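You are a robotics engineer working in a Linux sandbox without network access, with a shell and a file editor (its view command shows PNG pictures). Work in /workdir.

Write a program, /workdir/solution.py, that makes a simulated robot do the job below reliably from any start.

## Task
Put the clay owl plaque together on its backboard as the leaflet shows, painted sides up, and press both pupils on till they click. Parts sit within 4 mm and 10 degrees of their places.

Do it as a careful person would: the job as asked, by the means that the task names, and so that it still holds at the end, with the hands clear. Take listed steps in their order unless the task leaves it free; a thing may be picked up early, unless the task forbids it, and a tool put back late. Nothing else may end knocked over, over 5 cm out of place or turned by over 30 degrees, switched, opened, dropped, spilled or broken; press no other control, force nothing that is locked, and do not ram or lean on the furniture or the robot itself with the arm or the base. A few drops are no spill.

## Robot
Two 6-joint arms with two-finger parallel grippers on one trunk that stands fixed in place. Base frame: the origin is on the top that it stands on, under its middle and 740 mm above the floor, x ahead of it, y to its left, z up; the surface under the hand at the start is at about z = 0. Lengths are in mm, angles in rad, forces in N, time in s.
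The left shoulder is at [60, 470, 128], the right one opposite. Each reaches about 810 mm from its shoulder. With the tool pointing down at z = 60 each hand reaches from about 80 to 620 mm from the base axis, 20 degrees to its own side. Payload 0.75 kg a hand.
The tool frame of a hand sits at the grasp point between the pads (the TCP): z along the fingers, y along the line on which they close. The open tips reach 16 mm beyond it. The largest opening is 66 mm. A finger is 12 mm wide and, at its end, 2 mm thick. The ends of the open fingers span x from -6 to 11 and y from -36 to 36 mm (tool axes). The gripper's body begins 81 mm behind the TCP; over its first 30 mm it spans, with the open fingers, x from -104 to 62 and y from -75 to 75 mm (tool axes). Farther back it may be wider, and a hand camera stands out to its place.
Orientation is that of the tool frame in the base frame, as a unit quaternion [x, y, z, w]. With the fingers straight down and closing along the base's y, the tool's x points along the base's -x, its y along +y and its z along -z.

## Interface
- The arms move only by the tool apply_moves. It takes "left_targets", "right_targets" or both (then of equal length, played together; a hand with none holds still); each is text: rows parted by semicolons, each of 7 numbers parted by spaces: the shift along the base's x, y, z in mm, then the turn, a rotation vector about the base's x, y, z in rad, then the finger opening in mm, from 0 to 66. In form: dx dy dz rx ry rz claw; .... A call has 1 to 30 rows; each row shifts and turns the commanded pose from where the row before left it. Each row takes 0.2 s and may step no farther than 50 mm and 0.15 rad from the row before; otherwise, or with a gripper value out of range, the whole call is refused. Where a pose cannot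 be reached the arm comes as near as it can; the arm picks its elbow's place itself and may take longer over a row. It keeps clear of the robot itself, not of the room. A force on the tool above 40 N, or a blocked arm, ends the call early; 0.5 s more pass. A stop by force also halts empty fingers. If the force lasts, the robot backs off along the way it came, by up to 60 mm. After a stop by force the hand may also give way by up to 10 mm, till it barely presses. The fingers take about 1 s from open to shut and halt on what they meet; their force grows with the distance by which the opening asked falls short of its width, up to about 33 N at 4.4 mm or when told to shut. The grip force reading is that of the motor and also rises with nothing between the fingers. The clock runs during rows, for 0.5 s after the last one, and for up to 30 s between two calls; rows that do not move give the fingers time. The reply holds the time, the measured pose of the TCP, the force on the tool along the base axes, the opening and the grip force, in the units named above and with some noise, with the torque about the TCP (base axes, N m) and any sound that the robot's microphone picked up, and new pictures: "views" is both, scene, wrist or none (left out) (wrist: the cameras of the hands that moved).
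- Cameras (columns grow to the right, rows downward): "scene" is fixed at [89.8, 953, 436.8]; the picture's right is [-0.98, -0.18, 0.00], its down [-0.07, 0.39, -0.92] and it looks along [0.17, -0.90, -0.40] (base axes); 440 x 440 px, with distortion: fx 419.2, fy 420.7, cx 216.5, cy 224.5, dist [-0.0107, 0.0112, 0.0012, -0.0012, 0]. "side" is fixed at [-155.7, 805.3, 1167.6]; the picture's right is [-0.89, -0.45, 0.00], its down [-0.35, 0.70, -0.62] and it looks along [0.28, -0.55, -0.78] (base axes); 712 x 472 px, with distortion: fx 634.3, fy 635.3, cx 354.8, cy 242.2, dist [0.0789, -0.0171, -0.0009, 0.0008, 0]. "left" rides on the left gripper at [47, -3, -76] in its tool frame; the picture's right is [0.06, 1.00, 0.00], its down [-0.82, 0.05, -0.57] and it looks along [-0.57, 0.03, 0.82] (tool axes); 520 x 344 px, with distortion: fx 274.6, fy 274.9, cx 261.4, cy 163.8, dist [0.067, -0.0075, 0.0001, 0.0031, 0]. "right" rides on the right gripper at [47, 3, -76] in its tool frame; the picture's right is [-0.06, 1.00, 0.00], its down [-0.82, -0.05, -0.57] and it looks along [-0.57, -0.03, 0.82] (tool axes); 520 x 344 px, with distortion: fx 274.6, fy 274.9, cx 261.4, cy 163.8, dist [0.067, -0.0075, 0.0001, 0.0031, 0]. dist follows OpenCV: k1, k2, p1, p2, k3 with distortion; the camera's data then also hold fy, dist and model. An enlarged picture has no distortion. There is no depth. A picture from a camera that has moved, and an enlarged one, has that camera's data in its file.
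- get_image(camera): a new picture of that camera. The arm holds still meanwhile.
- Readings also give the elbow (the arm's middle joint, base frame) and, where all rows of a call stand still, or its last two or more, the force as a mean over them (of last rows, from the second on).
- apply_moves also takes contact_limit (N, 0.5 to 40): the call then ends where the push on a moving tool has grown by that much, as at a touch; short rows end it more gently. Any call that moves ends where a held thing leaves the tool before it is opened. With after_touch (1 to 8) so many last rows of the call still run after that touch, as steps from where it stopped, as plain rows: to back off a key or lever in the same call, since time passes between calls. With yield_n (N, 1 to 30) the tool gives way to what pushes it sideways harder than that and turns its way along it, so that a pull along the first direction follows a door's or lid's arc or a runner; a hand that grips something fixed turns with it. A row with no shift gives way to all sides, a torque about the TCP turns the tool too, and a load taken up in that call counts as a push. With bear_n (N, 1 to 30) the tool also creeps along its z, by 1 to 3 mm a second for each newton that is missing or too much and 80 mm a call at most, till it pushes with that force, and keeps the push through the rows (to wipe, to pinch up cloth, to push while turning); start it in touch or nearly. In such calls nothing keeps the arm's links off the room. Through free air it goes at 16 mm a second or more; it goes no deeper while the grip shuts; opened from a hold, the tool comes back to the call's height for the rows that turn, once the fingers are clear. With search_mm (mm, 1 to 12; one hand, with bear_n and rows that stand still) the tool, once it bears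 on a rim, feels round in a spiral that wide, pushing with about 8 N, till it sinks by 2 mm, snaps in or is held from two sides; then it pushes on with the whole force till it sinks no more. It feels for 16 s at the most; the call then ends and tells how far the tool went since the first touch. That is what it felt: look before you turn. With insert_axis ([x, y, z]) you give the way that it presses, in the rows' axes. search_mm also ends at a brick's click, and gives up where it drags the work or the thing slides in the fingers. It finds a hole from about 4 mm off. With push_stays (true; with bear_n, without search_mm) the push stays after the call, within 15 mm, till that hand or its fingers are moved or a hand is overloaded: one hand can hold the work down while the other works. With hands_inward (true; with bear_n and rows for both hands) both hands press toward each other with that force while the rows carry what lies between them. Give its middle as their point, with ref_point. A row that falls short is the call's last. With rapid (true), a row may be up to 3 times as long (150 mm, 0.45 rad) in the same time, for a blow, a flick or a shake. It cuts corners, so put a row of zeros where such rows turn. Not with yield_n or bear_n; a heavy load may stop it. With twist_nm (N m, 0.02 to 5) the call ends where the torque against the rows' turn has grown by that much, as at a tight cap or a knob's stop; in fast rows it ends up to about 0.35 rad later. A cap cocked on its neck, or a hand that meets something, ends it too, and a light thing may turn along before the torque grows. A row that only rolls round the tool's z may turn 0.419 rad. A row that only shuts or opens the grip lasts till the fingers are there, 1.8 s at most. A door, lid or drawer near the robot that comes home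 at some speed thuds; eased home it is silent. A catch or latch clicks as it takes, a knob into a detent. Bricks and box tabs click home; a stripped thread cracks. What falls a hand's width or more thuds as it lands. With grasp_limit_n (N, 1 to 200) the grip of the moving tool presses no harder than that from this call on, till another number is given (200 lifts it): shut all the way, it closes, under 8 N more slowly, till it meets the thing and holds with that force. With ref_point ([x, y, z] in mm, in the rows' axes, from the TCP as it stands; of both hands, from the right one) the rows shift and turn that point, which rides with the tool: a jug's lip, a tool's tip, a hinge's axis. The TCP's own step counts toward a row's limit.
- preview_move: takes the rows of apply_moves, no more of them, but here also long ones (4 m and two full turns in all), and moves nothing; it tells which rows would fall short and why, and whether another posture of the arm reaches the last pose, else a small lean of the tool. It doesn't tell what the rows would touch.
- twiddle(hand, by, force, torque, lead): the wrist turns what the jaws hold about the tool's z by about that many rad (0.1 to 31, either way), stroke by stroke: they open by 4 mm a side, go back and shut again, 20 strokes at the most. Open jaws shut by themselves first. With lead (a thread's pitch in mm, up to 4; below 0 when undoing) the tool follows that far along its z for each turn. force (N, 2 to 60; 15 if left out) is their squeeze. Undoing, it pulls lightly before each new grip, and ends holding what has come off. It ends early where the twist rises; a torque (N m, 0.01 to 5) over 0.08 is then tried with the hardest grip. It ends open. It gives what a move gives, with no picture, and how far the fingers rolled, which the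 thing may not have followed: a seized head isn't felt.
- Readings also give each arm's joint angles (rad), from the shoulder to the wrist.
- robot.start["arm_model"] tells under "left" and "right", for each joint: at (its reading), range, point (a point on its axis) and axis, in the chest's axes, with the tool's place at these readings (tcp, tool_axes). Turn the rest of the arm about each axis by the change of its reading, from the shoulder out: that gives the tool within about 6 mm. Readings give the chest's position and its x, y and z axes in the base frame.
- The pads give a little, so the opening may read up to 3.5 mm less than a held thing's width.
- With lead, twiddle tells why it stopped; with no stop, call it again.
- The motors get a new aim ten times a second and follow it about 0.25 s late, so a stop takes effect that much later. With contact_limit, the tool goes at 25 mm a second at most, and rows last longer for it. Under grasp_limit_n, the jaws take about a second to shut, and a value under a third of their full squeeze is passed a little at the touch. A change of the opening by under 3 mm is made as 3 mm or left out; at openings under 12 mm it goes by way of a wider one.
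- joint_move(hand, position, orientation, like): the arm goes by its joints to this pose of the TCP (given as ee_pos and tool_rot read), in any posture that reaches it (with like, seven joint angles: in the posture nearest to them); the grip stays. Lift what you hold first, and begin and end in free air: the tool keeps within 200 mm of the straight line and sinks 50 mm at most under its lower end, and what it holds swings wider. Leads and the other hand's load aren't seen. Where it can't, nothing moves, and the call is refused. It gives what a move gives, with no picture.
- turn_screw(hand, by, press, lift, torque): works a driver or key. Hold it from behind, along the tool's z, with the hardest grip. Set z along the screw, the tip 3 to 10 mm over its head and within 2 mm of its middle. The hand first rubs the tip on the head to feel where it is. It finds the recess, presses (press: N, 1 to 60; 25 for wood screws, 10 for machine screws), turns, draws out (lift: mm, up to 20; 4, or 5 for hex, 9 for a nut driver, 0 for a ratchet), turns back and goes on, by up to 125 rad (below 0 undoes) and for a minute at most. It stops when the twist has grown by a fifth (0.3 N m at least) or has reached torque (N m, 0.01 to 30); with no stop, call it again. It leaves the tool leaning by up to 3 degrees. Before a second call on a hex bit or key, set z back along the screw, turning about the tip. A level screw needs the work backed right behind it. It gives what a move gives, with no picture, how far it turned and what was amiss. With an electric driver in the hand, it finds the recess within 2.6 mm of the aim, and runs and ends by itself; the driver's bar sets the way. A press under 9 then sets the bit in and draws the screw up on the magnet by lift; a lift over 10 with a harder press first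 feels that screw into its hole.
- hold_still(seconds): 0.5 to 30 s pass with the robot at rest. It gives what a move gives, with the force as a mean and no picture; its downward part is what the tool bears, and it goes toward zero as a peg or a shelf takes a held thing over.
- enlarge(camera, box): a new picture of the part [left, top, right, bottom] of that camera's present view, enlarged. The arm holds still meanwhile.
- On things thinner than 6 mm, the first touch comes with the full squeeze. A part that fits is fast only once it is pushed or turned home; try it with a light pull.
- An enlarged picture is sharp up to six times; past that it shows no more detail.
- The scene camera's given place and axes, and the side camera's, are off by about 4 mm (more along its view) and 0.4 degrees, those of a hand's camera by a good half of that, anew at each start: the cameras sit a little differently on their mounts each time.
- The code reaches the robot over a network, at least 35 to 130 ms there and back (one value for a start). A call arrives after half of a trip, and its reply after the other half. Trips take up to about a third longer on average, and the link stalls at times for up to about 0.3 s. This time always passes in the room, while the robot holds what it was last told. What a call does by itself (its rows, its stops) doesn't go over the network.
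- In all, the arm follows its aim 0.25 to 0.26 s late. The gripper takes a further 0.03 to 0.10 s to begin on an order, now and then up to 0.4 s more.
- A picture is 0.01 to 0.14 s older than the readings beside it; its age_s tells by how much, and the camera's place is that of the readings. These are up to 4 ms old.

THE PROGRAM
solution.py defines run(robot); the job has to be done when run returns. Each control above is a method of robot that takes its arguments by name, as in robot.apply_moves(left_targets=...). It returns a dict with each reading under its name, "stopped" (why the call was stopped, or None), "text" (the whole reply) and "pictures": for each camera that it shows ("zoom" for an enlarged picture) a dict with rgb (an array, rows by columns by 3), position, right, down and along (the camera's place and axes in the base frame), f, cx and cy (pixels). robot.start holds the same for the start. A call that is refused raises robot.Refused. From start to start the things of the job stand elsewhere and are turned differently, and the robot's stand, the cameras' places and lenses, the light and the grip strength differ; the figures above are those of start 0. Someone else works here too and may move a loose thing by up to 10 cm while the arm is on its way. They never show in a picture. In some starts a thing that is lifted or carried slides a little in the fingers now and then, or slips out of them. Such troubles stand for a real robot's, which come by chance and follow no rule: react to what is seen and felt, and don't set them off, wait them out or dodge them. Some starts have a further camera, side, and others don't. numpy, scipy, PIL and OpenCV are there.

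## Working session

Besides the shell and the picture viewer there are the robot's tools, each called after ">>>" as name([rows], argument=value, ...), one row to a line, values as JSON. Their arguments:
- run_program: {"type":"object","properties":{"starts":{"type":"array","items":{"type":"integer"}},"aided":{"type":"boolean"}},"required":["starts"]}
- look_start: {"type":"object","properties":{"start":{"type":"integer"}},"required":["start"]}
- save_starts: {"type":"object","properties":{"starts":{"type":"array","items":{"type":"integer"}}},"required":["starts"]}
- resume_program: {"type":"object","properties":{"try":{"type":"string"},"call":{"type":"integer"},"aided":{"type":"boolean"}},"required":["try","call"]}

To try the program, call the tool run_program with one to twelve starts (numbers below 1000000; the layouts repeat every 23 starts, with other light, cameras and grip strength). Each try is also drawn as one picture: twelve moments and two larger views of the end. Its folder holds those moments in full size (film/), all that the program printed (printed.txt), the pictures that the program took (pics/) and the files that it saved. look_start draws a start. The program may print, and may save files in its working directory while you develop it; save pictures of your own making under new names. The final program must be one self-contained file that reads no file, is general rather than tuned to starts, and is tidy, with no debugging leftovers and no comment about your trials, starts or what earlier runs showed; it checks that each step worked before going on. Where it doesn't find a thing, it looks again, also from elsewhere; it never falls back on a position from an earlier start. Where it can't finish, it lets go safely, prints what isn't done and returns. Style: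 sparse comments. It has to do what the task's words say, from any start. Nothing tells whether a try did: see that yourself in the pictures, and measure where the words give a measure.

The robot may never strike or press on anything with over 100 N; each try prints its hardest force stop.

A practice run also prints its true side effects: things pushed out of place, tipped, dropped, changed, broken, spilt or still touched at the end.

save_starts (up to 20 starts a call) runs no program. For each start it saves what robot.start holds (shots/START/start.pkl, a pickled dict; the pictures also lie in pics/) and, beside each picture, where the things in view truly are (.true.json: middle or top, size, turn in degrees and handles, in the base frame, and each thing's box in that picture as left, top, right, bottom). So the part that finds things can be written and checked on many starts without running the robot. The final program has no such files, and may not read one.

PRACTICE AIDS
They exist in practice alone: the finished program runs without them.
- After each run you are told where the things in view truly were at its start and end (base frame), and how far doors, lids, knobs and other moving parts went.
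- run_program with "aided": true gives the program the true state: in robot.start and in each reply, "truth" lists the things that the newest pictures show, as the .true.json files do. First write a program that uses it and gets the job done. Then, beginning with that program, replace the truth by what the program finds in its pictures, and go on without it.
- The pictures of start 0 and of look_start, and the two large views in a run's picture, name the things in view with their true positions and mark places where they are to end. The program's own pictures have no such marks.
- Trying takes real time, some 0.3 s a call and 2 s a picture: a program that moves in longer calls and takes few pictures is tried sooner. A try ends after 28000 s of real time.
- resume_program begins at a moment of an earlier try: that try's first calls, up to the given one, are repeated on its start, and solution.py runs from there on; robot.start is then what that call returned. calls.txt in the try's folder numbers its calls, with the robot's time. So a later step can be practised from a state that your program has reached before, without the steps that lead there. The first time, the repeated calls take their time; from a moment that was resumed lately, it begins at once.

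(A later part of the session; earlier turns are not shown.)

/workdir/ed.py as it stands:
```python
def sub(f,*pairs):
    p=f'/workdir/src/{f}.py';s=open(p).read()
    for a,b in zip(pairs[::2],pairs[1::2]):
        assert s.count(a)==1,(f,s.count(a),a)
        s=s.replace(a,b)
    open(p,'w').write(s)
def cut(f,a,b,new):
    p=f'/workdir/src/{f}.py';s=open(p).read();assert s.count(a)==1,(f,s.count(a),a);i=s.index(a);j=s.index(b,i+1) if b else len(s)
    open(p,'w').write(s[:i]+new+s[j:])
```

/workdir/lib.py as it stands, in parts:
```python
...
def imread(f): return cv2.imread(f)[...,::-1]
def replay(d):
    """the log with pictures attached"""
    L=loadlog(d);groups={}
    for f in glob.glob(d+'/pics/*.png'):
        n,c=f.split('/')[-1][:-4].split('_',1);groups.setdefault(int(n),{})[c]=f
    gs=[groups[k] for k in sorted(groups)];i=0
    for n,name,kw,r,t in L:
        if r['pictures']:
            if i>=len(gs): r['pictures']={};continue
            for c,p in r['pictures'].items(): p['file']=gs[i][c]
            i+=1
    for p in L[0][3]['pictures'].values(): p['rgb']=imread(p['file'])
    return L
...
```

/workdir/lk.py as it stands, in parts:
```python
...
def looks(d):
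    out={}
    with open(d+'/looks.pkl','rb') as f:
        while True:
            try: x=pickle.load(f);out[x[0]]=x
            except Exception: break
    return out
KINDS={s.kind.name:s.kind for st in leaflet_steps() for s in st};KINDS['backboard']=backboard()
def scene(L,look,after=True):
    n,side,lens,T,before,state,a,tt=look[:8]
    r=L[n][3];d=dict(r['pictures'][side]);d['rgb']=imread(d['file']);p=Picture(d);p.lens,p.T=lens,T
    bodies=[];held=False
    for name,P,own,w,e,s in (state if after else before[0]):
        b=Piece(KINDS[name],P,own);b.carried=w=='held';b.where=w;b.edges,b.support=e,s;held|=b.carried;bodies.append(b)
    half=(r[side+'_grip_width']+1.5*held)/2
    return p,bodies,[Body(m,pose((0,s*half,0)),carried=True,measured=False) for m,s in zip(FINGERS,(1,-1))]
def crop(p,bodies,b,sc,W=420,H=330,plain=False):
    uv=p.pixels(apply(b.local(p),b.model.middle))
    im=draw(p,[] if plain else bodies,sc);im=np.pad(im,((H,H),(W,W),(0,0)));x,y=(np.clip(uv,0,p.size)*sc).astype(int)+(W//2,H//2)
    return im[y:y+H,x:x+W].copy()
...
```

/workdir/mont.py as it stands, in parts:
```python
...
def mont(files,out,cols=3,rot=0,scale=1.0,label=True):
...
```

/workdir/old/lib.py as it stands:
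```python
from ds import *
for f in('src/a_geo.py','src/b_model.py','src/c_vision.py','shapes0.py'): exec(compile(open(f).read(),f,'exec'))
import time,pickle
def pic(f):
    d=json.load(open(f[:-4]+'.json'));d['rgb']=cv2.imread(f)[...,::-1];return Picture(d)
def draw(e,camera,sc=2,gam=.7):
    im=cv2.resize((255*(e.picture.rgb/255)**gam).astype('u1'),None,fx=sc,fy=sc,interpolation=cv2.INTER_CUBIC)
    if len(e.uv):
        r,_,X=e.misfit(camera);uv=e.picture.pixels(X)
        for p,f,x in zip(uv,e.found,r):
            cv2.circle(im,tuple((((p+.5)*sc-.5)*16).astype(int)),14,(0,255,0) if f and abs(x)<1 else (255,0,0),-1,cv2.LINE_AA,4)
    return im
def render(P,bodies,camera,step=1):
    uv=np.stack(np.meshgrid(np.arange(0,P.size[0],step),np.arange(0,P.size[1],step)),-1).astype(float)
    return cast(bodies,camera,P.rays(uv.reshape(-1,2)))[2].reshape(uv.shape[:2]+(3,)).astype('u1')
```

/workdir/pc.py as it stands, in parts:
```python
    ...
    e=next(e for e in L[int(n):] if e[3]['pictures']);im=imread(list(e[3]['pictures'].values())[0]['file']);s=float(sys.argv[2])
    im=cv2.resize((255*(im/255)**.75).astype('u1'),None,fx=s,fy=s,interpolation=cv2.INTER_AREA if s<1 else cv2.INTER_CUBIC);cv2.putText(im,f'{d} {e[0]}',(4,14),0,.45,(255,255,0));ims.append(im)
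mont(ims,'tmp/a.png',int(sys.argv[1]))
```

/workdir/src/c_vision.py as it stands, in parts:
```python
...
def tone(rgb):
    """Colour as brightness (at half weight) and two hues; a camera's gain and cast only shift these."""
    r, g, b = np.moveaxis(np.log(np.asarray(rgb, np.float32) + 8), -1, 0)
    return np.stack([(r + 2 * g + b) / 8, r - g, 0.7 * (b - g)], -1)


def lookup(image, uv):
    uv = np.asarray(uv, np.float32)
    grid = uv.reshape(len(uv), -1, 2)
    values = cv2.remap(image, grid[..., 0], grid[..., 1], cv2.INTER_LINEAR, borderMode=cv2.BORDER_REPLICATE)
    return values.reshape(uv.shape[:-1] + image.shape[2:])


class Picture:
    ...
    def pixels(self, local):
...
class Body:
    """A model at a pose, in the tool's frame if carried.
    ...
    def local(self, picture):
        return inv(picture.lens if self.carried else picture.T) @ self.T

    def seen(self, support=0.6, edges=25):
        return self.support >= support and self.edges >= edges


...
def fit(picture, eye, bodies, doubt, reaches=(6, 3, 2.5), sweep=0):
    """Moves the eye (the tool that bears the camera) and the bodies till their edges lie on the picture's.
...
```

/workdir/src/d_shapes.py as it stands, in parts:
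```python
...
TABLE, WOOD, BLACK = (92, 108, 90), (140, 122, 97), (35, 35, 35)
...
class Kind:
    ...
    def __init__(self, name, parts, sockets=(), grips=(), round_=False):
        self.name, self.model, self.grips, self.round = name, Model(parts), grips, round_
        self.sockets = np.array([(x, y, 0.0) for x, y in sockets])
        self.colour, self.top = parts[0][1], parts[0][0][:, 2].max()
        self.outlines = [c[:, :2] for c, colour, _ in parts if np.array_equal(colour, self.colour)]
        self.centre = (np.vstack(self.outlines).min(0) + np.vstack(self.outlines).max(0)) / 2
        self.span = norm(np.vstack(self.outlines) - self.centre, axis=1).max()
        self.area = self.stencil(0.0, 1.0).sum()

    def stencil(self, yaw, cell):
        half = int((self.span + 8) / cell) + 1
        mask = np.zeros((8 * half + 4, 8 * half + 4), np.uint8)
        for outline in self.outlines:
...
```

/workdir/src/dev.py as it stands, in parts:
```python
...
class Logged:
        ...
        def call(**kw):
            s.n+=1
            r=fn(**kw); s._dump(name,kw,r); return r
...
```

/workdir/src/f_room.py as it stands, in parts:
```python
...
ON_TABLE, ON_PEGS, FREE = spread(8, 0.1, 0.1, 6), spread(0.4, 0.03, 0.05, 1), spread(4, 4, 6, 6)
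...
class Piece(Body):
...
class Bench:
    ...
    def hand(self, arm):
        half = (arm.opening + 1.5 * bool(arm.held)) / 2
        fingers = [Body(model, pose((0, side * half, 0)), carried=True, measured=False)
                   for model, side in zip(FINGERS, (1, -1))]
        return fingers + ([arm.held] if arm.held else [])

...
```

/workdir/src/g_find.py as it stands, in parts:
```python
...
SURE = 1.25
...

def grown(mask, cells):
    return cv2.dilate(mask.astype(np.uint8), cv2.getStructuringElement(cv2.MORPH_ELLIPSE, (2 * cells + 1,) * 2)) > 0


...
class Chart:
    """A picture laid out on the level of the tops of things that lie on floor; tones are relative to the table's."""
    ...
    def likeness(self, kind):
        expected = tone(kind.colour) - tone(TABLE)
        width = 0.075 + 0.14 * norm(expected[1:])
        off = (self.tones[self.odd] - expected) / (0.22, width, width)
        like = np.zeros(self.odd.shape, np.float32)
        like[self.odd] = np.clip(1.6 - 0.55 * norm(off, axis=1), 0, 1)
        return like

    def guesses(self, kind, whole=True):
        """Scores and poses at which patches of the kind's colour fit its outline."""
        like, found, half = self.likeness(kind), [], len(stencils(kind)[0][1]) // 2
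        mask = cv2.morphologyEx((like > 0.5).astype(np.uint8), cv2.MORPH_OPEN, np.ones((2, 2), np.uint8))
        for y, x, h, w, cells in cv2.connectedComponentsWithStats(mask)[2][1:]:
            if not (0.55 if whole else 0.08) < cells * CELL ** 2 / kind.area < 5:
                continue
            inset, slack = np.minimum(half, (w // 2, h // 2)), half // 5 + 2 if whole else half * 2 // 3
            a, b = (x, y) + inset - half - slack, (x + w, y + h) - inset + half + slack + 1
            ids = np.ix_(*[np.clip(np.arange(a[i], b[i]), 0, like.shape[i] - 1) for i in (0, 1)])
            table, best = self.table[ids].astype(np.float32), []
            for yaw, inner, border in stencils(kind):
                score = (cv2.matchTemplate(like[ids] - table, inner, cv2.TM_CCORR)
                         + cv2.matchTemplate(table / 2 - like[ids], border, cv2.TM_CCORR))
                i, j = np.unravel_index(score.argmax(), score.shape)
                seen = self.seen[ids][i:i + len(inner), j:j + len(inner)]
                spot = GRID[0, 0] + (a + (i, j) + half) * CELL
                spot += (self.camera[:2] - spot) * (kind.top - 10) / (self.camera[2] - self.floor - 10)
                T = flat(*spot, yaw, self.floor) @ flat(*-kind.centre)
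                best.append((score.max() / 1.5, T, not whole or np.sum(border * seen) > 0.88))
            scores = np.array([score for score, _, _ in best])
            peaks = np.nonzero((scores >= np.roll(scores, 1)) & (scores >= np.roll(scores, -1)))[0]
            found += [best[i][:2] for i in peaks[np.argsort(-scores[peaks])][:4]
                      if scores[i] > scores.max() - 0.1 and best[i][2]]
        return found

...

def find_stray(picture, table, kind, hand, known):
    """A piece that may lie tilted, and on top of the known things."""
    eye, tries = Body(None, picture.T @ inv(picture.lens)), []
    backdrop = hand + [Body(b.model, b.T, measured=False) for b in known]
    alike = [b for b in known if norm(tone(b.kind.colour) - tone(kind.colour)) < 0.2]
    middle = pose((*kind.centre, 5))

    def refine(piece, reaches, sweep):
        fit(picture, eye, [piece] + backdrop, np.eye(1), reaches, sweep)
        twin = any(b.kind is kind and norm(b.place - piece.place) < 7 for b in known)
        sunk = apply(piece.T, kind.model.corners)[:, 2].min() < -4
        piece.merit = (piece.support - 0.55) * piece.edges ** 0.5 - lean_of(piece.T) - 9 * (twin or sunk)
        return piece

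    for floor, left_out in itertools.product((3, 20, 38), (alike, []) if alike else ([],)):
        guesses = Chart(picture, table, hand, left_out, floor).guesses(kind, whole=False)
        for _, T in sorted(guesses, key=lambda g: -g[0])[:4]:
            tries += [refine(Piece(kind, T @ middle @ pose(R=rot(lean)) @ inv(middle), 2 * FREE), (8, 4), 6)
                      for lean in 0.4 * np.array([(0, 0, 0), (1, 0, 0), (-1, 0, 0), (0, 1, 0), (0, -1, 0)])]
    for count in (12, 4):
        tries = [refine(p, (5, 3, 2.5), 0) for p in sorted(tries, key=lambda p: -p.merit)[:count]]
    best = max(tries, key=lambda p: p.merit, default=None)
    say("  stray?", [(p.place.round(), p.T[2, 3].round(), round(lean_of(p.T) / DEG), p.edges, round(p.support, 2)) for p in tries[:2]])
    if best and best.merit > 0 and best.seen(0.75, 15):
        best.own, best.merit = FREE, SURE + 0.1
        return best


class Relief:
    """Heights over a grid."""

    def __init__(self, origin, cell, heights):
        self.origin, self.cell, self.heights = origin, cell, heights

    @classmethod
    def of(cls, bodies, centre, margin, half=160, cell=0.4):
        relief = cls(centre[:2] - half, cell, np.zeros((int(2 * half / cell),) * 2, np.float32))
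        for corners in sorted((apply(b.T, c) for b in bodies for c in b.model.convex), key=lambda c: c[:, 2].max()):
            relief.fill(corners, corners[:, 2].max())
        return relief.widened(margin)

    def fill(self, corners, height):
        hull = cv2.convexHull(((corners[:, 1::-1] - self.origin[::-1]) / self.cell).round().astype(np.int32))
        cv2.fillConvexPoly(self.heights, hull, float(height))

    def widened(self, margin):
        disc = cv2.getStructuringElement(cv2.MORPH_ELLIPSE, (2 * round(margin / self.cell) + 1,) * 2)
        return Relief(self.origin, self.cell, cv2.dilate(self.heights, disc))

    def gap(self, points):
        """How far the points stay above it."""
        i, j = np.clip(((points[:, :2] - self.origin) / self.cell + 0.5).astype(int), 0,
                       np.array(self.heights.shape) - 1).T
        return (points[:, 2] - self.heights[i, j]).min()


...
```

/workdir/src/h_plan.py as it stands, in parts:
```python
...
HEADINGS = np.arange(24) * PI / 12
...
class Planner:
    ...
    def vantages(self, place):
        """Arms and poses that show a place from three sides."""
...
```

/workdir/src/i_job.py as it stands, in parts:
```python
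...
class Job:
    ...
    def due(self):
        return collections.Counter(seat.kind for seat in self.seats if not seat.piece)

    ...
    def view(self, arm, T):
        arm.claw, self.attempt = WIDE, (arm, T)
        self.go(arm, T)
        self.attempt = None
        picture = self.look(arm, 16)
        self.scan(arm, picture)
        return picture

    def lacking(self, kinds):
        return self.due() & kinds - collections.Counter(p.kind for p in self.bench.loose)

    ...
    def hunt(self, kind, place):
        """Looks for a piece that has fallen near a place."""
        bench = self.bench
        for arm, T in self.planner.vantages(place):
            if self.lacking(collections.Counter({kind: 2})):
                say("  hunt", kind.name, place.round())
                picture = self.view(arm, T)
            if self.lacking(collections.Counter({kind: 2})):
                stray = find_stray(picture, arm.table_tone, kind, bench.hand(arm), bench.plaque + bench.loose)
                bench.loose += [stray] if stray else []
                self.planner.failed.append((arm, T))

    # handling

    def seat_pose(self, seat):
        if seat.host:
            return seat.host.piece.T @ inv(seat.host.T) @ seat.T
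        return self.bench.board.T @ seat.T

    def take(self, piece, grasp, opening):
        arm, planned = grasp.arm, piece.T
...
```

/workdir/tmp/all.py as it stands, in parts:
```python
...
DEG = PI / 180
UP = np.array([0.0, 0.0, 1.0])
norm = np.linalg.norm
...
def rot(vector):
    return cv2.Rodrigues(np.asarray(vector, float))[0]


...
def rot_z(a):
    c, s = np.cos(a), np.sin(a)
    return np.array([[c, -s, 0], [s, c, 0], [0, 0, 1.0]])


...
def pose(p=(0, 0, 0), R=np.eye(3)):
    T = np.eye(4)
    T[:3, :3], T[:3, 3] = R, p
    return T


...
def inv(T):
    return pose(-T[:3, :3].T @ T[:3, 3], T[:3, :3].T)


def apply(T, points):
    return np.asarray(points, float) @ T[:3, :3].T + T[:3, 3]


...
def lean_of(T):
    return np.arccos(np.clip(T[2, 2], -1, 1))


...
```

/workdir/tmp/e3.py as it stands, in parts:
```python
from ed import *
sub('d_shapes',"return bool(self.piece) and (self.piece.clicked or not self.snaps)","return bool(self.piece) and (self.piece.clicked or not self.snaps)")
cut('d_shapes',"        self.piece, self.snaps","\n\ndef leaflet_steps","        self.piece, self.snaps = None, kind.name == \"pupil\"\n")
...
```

```bash
cd /workdir; for s in 1 6 7 8; do echo "#### $s"; grep -E "SETBACK|stray|drag|Error" runs/021_start$s/say.txt | sed -e 's/np.float64//g; s/np.int64//g; s/array//g' | tr -d '()' | awk '{$1=$1};1' | cut -c1-100 | awk '{k=$2 $3 $4 $5; if(c[k]++<2 || $3=="forced") print}' | head -22; done
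```

```text
#### 1
59 SETBACK forced drop
65 stray? [[296., 20.], 15.0, 1, 184, 0.99, [296., 20.], 15.0, 1, 184, 0.99]
67 stray? [[303., 22.], 3.0, 0, 0, 0.0, [310., 20.], 10.0, 7, 45, 0.36]
70 stray? [[ 247., -156.], 24.0, 4, 94, 0.72, [ 238., -174.], -1.0, 2, 7, 0.0]
174 SETBACK it isn't where it was
298 SETBACK forced drop
303 stray? [[ 350., -121.], 9.0, 26, 170, 0.75, [ 350., -121.], 9.0, 26, 170, 0.75]
305 stray? [[317., -64.], 14.0, 1, 135, 0.82, [317., -64.], 14.0, 1, 135, 0.82]
307 stray? [[ 350., -121.], 9.0, 26, 176, 0.76, [ 350., -121.], 9.0, 26, 176, 0.76]
309 SETBACK it isn't where it was
314 stray? [[347., -64.], 15.0, 1, 80, 0.99, [347., -64.], 15.0, 1, 80, 0.99]
314 SETBACK it can't be reached
326 stray? [[318., -64.], 19.0, 8, 54, 0.83, [ 350., -121.], 10.0, 26, 170, 0.79]
340 stray? [[349., 36.], 33.0, 4, 128, 0.82, [ 350., -121.], 10.0, 26, 190, 0.77]
357 SETBACK it can't be reached
#### 6
256 SETBACK forced drop
261 stray? [[371., -67.], 14.0, 1, 132, 0.99, [371., -67.], 14.0, 1, 132, 0.99]
264 stray? [[332., -26.], 12.0, 14, 74, 0.39, [333., -25.], 19.0, 7, 62, 0.71]
264 SETBACK it can't be reached
270 stray? [[371., -67.], 15.0, 0, 116, 1.0, [371., -67.], 15.0, 0, 116, 1.0]
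270 SETBACK it can't be reached
276 stray? [[418., 77.], 3.0, 0, 0, 0.0, [412., 72.], 3.0, 0, 0, 0.0]
279 stray? [[337., 78.], 18.0, 24, 43, 0.6, [336., 83.], 14.0, 4, 9, 0.89]
281 stray? [[332., -26.], 15.0, 1, 110, 0.94, [322., -25.], 11.0, 9, 26, 1.0]
286 stray? [[370., -67.], 15.0, 0, 115, 0.98, [370., -67.], 15.0, 0, 115, 0.98]
291 stray? [[332., -26.], 15.0, 0, 73, 0.96, [332., -30.], 28.0, 2, 124, 0.83]
293 SETBACK it lies otherwise than planned for
298 stray? [[298., 84.], 15.0, 1, 66, 0.76, [308., 83.], 14.0, 1, 121, 0.67]
301 SETBACK it isn't where it was
306 stray? [[336., 79.], 24.0, 1, 80, 0.72, [303., -25.], 11.0, 8, 29, 0.9]
311 stray? [[370., -67.], 14.0, 0, 123, 0.99, [370., -67.], 14.0, 0, 123, 0.99]
#### 7
251 SETBACK forced drop
257 stray? [[233., 9.], 24.0, 0, 148, 0.96, [233., 9.], 24.0, 0, 148, 0.96]
259 stray? [[371., -64.], 20.0, 23, 71, 0.63, [371., -64.], 20.0, 23, 71, 0.63]
262 stray? [[ 277., -114.], 14.0, 3, 103, 0.82, [ 277., -114.], 14.0, 3, 103, 0.82]
350 SETBACK forced drop
355 stray? [[250., -57.], 24.0, 0, 167, 0.98, [250., -57.], 24.0, 0, 167, 0.98]
358 stray? [[237., -46.], 28.0, 23, 98, 0.65, [232., -67.], 3.0, 0, 0, 0.0]
361 stray? [[289., -58.], 13.0, 10, 16, 0.94, [290., -59.], 18.0, 7, 42, 0.48]
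361 SETBACK it can't be reached
367 stray? [[250., -57.], 24.0, 1, 105, 0.91, [250., -57.], 24.0, 1, 105, 0.91]
367 SETBACK it can't be reached
372 stray? [[257., -54.], 28.0, 2, 130, 0.68, [250., -58.], 24.0, 0, 155, 0.88]
374 stray? [[240., -57.], 3.0, 0, 0, 0.0, [240., -72.], 3.0, 0, 0, 0.0]
376 stray? [[291., -60.], 14.0, 6, 59, 0.86, [292., -60.], 16.0, 16, 69, 0.7]
430 SETBACK forced drop
488 SETBACK forced drop
493 stray? [[ 206., -136.], 25.0, 2, 47, 0.87, [ 206., -136.], 25.0, 2, 47, 0.87]
495 stray? [[186., -53.], 40.0, 27, 58, 0.52, [186., -43.], 24.0, 1, 57, 0.95]
497 stray? [[ 97., -23.], 9.0, 24, 11, 0.91, [ 96., -25.], 9.0, 13, 23, 0.57]
548 SETBACK forced drop
553 stray? [[ 335., -114.], 35.0, 27, 245, 0.47, [ 336., -113.], 32.0, 26, 238, 0.47]
555 stray? [[ 336., -114.], 33.0, 26, 237, 0.51, [ 336., -114.], 33.0, 26, 238, 0.5]
#### 8
55 SETBACK forced drop
61 stray? [[261., 26.], 14.0, 0, 167, 0.99, [261., 26.], 14.0, 0, 167, 0.99]
63 stray? [[ 170., -110.], 40.0, 6, 85, 0.89, [ 170., -110.], 40.0, 6, 85, 0.89]
119 SETBACK forced drop
124 stray? [[ 309., -146.], 15.0, 0, 158, 0.99, [ 309., -146.], 15.0, 0, 158, 0.99]
126 stray? [[ 113., -111.], 1.0, 0, 128, 1.0, [ 113., -111.], 1.0, 0, 128, 1.0]
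180 SETBACK forced drop
186 stray? [[273., -9.], 25.0, 0, 220, 0.99, [273., -9.], 25.0, 0, 220, 0.99]
189 stray? [[360., 125.], 14.0, 1, 102, 0.83, [401., 149.], 19.0, 2, 98, 0.81]
317 SETBACK forced drop
322 stray? [[317., 51.], 9.0, 25, 173, 0.99, [317., 51.], 9.0, 25, 173, 0.99]
325 stray? [[303., -3.], 15.0, 0, 37, 0.89, [303., -3.], 10.0, 4, 49, 0.94]
378 SETBACK forced drop
383 stray? [[ 303., -113.], 14.0, 1, 124, 0.62, [ 303., -113.], 14.0, 1, 124, 0.62]
385 stray? [[340., -2.], 23.0, 9, 52, 0.67, [ 303., -110.], 3.0, 0, 0, 0.0]
387 stray? [[333., -4.], 27.0, 14, 52, 0.85, [ 303., -113.], 15.0, 1, 72, 0.62]
389 SETBACK it isn't where it was
394 stray? [[ 304., -113.], 7.0, 17, 34, 0.85, [ 304., -113.], 7.0, 17, 34, 0.85]
394 SETBACK it can't be reached
399 stray? [[ 304., -113.], 15.0, 2, 121, 0.6, [ 304., -113.], 15.0, 2, 121, 0.6]
401 SETBACK it can't be reached
406 stray? [[418., -1.], 3.0, 0, 0, 0.0, [411., -8.], 3.0, 0, 0, 0.0]
```

```bash
cd /workdir && cat > pc2.py <<'E'
# pc2.py RUN:call... : middle part of hunt pictures
from lib import *
ims=[];C={}
for a in sys.argv[1:]:
    d,n=a.split(':');L=C.get(d) or replay('runs/'+d);C[d]=L
    e=next(e for e in L[int(n):] if e[3]['pictures']);im=imread(list(e[3]['pictures'].values())[0]['file'])[20:250,120:400]
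    im=cv2.resize((255*(im/255)**.75).astype('u1'),None,fx=1.2,fy=1.2,interpolation=cv2.INTER_CUBIC);cv2.putText(im,f'{d} {e[0]}',(4,14),0,.45,(255,255,0));ims.append(im)
mont(ims,'tmp/a.png',5)
E
python3 pc2.py 021_start1:{65,303,307} 021_start6:261 021_start7:{257,355,434,493,553,555} 021_start8:{61,124,186,322,383}; awk '$1>=548' runs/021_start7/say.txt | grep -vE "look|stray|hunt" | cut -c1-100 | head -24
```

```text
548   SETBACK forced drop
549   dropped face [ 328. -138.   97.]
575   SETBACK it can't be found
602   found eye ring [ 211. -431.] 1.0 1.38
604   SETBACK it can't be found
632   SETBACK it can't be found
664   SETBACK it can't be found
670   lost sight of pupil 0
672   found pupil [ 341. -205.] 1.0 1.34
694   SETBACK it can't be found
704   seated [-40.  -53.8 -22.2   4.7  -5.2  18.9] 18 0.94
704   lost sight of face 18
704   SETBACK it can't be reached
714   lost sight of face 171
731   SETBACK it can't be found
742   seated [-30.9 -54.6  10.   13.4  33.5  -2.2] 181 0.57
742 face 3.1 right tilt -10 open 59.0 
749   approach 3 0.7 1.3
754   gripped 48.6 of 50 miss [-0.7  0.7 -0.4]
756   hold [-0.1  0.4 -0.2  0.5  0.6 -1.1] 240 1.0
758   hold [ 0.  -0.   0.   0.1  0.  -0. ] 237 0.99
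762   approach 4 1.2 -0.6
```

View /workdir/tmp/a.png

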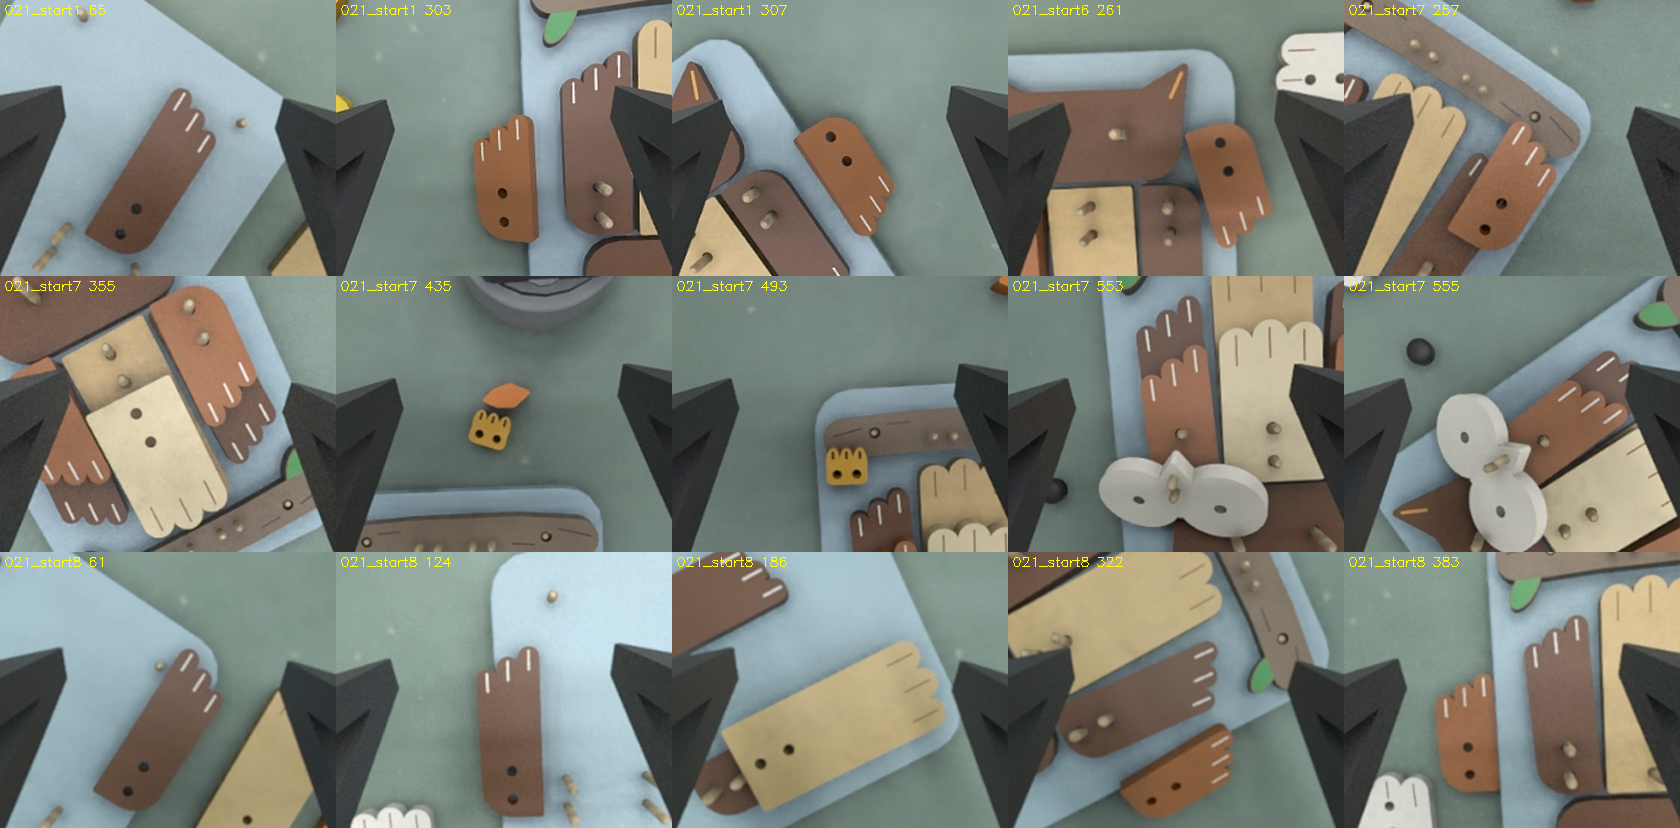

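```bash
cd /workdir && cat > tmp/e5.py <<'E'
from ed import *
cut('g_find',"def find_stray(","class Relief:",'''def find_stray(picture, table, kind, hand, known, place):
    """A piece that has fallen near a place; it may lie tilted, and on top of the known things."""
    eye, tries = Body(None, picture.T @ inv(picture.lens)), []
    backdrop = hand + [Body(b.model, b.T, measured=False) for b in known]
    alike = [b for b in known if norm(tone(b.kind.colour) - tone(kind.colour)) < 0.2]
    middle, ground = pose((*kind.centre, 5)), Relief.of(known, place, 0, 260, 1.0)
    leans = [rot(size * rot_z(a)[:, 0]) for size, step in ((0, 24), (0.35, 6), (0.65, 3)) for a in HEADINGS[::step]]

    def judge(piece):
        """Nothing for a piece that lies as it could and shows its colour, less than that otherwise."""
        gaps = ground.gaps(apply(piece.T, kind.sole))
        uv = picture.pixels(apply(piece.local(picture), kind.sole + kind.top * UP))
        like = likeness(lookup(picture.tones, uv) - table, kind).mean()
        return min(0, np.percentile(gaps, 12) + 2) / 4 + min(0, 6 - gaps.min()) / 8 + 3 * min(0, like - 0.5)

    def refine(piece, reaches, sweep):
        fit(picture, eye, [piece] + backdrop, np.eye(1), reaches, sweep)
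        piece.merit = (piece.support - 0.45) * piece.edges ** 0.5 + 2 * judge(piece) - lean_of(piece.T)
        return piece

    for floor, left_out in itertools.product((3, 20, 38), (alike, []) if alike else ([],)):
        for score, T in Chart(picture, table, hand, left_out, floor).guesses(kind, whole=False):
            for lean in leans:
                piece = Piece(kind, T @ middle @ pose(R=lean) @ inv(middle), 2 * FREE)
                piece.merit = 5 * score + judge(piece) / 2 - norm(piece.place - place) / 60 - lean_of(piece.T)
                tries.append(piece)
    for count, reaches, sweep in ((70, (8, 4), 6), (24, (8, 4, 3), 0), (8, (5, 3, 2.5), 0), (3, (4, 2.5), 0)):
        tries = [refine(p, reaches, sweep) for p in sorted(tries, key=lambda p: -p.merit)[:count]]
    best = max(tries, key=lambda p: p.merit, default=None)
    say("  stray?", best and (best.place.round(), int(best.T[2, 3]), round(lean_of(best.T) / DEG), int(best.edges), round(float(best.support), 2), round(float(judge(best)), 2)))
    if best and best.seen(0.65, 15) and judge(best) > -0.4:
        best.own, best.merit = FREE, SURE + 0.1
        return best


''')
cut('g_find',"        expected = tone(kind.colour)","    def guesses(",'''        like = np.zeros(self.odd.shape, np.float32)
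        like[self.odd] = likeness(self.tones[self.odd], kind)
        return like

''')
sub('g_find',"def grown(",'''def likeness(tones, kind):
    """How like a kind's colour these tones, taken relative to the table's, are."""
    expected = tone(kind.colour) - tone(TABLE)
    width = 0.075 + 0.14 * norm(expected[1:])
    return np.clip(1.6 - 0.55 * norm((tones - expected) / (0.22, width, width), axis=1), 0, 1)


def grown(''',
"    def gap(self, points):\n        \"\"\"How far the points stay above it.\"\"\"\n","    def gaps(self, points):\n        \"\"\"How far the points are above it.\"\"\"\n",
"        return (points[:, 2] - self.heights[i, j]).min()\n","        return points[:, 2] - self.heights[i, j]\n\n    def gap(self, points):\n        return self.gaps(points).min()\n")
sub('d_shapes',"        self.area = self.stencil(0.0, 1.0).sum()\n","""        self.area = self.stencil(0.0, 1.0).sum()
        inside = self.stencil(0.0, 2.5)
        spots = (np.argwhere(inside > 0.99)[:, ::-1] - len(inside) // 2) * 2.5 + self.centre
        self.sole = np.c_[spots, np.zeros(len(spots))]
""")
cut('i_job',"        bench = self.bench\n        for arm, T in self.planner.vantages(place)","    # handling",'''        bench, wanted = self.bench, collections.Counter({kind: self.due()[kind]})
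        for arm, T in self.planner.vantages(place):
            if self.lacking(wanted):
                say("  hunt", kind.name, place.round())
                picture = self.view(arm, T)
                self.planner.failed.append((arm, T))
            if self.lacking(wanted):
                stray = find_stray(picture, arm.table_tone, kind, bench.hand(arm), bench.plaque + bench.loose, place)
                bench.loose += [stray] if stray else []

''')
E
PYTHONPATH=. python3 tmp/e5.py; cat > t13.py <<'E'
from lk import *
import re
say=print;ims=[];out={}
for d,ns in(('021_start1',(65,67,303,305,307)),('021_start6',(261,264)),('021_start7',(257,355,358,493,495,553,555)),('021_start8',(61,124,186,322,325,383,385,387))):
    L=replay('runs/'+d);K=looks('runs/'+d);H={}
    for l in open(f'runs/{d}/say.txt'):
        m=re.match(r'(\d+)\s+hunt (.*) \[(.*)\]',l)
        if m: H[int(m[1])]=m[2],np.array(m[3].split(),float)
    for n in ns:
        name,place=H[max(k for k in H if k<n)];kind=KINDS[name]
        p,bs,f=scene(L,K[n]);bs=[b for b in bs if not(b.own is not None and np.allclose(b.own,FREE))]
        t=time.time();print(d,n,name,end=' ');s=find_stray(p,K[n][7],kind,f,bs,place);print('     ',bool(s),round(time.time()-t)) if time.time()-t>25 or not s else 0
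        if s: out[d,n]=(name,s.T,[(b.kind.name,b.T,b.where) for b in bs])
        if s and s.support<.9: ims.append(crop(p,[s]+f+[Body(b.model,b.T,measured=False) for b in bs],s,2))
pickle.dump(out,open('tmp/strays.pkl','wb'))
mont(ims,'tmp/a.png',4)
E
python3 t13.py
```

```text
021_start1 65 long left wing 021_start1 67 long left wing 021_start1 303 medium right wing 021_start1 305 medium right wing 021_start1 307 medium right wing 021_start6 261 medium right wing 021_start6 264 medium right wing 021_start7 257 medium left wing 021_start7 355 medium breast piece 021_start7 358 medium breast piece 021_start7 493 foot 021_start7 495 foot 021_start7 553 face       False 4
021_start7 555 face       False 5
021_start8 61 long left wing 021_start8 124 long right wing 021_start8 186 long breast piece 021_start8 322 medium left wing 021_start8 325 medium left wing 021_start8 383 medium right wing 021_start8 385 medium right wing 021_start8 387 medium right wing       False 4
```

```bash
cd /workdir && ls && wc -l src/* && cat build.py && cat lib.py && cat ed.py
```

```text
an1.py
an2.py
an3.py
an4.py
ba.pkl
ba.py
ba1.pkl
build.py
ds.py
ed.py
fb.py
fl.py
hd.py
hs.py
lib.py
lk.py
mont.py
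old
pc.py
pc2.py
pics
plot.py
rp.py
runs
shapes0.py
shots
solution.py
src
st.py
start0
t1.py
t10.py
t11.py
t12.py
t13.py
t2.py
t3.py
t4.py
t5.py
t6.py
t7.py
t8.py
t9.py
tmp
tr.py
    88 src/a_geo.py
    51 src/b_model.py
   257 src/c_vision.py
    29 src/cam0.py
   183 src/d_shapes.py
    67 src/dev.py
   194 src/e_arm.py
   113 src/f_room.py
   217 src/g_find.py
   194 src/h_plan.py
   555 src/i_job.py
    27 src/k0.py
    37 src/kin.py
    19 src/pv.py
    20 src/t.py
    31 src/th.py
    10 src/x1.py
    20 src/x2.py
    16 src/x3.py
  2128 total
import sys,os,pickle,base64
parts=['a_geo','b_model','c_vision','d_shapes','e_arm','f_room','g_find','h_plan','i_job']
src=''.join(open(f'/workdir/src/{p}.py').read() for p in parts)
if __name__=='__main__':
    for extra in sys.argv[1:]:
        if ':' in extra:
            d,n=extra.split(':');src+='\nCK=%r\n'%base64.b85encode(pickle.load(open(f'runs/{d}/ck.pkl','rb'))[int(n)])
        else: src+='\n'+open(f'/workdir/src/{extra}.py').read()
    open('/workdir/solution.py','w').write(src)
import sys,json,pickle,time,glob
sys.path.insert(0,'/workdir');sys.path.insert(0,'/workdir/src')
import build
exec(compile(build.src,'/workdir/tmp/all.py','exec'));open('/workdir/tmp/all.py','w').write(build.src)
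from kin import loadlog
from mont import mont
np.set_printoptions(suppress=True,linewidth=200,precision=1)
def imread(f): return cv2.imread(f)[...,::-1]
def replay(d):
    """the log with pictures attached"""
    L=loadlog(d);groups={}
    for f in glob.glob(d+'/pics/*.png'):
        n,c=f.split('/')[-1][:-4].split('_',1);groups.setdefault(int(n),{})[c]=f
    gs=[groups[k] for k in sorted(groups)];i=0
    for n,name,kw,r,t in L:
        if r['pictures']:
            if i>=len(gs): r['pictures']={};continue
            for c,p in r['pictures'].items(): p['file']=gs[i][c]
            i+=1
    for p in L[0][3]['pictures'].values(): p['rgb']=imread(p['file'])
    return L
class Fake:
    class Refused(Exception): pass
    def __init__(s,start): s.start=start
def shot(arm,r):
    arm.note(r);d=dict(r['pictures'][arm.side]);d['rgb']=imread(d['file']);p=Picture(d);p.lens,p.T=arm.lens,arm.tool@arm.lens;return p
def draw(picture,bodies,sc=1.5,gam=.7):
    im=cv2.resize((255*(picture.rgb/255)**gam).astype('u1'),None,fx=sc,fy=sc,interpolation=cv2.INTER_CUBIC)
    e=Edges(picture,bodies);e.search(2.5,0*e.uv)
    if len(e.uv):
        r,_,X=e.misfit();uv=picture.pixels(X)
        for p,f,x in zip(uv,e.found,r):
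            cv2.circle(im,tuple((((p+.5)*sc-.5)*16).astype(int)),12,(0,255,0) if f and abs(x)<1 else (255,0,0),-1,cv2.LINE_AA,4)
    return im
def thaw(d,n=None):
    s=open('/workdir/src/dev.py').read();exec(s[:s.index('np.set')]+s[s.index('def _thaw'):s.index('_fill=')],globals())
    ck=pickle.load(open(d+'/ck.pkl','rb'));return _thaw(ck[n if n is not None else max(ck)],None)
def roommap(J):
    r=J.room;im=np.zeros(r.bare.shape+(3,),'u1');im[r.bare]=(0,90,0);im[r.taken&~r.bare]=(200,200,200);im[...,0]=np.maximum(im[...,0],(r.relief.heights>0)*120)
    im=cv2.resize(im,None,fx=3,fy=3,interpolation=cv2.INTER_NEAREST)
    for b in J.bench.plaque+J.bench.loose:
        for c in b.model.convex: cv2.polylines(im,[cv2.convexHull(((apply(b.T,c)[:,1::-1]-r.SPOTS[0,0,::-1])/2+1).astype(np.int32))],True,(255,255,0))
    return im[::-1,::-1].copy()
def sub(f,*pairs):
    p=f'/workdir/src/{f}.py';s=open(p).read()
    for a,b in zip(pairs[::2],pairs[1::2]):
        assert s.count(a)==1,(f,s.count(a),a)
        s=s.replace(a,b)
    open(p,'w').write(s)
def cut(f,a,b,new):
    p=f'/workdir/src/{f}.py';s=open(p).read();assert s.count(a)==1,(f,s.count(a),a);i=s.index(a);j=s.index(b,i+1) if b else len(s)
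    open(p,'w').write(s[:i]+new+s[j:])
```

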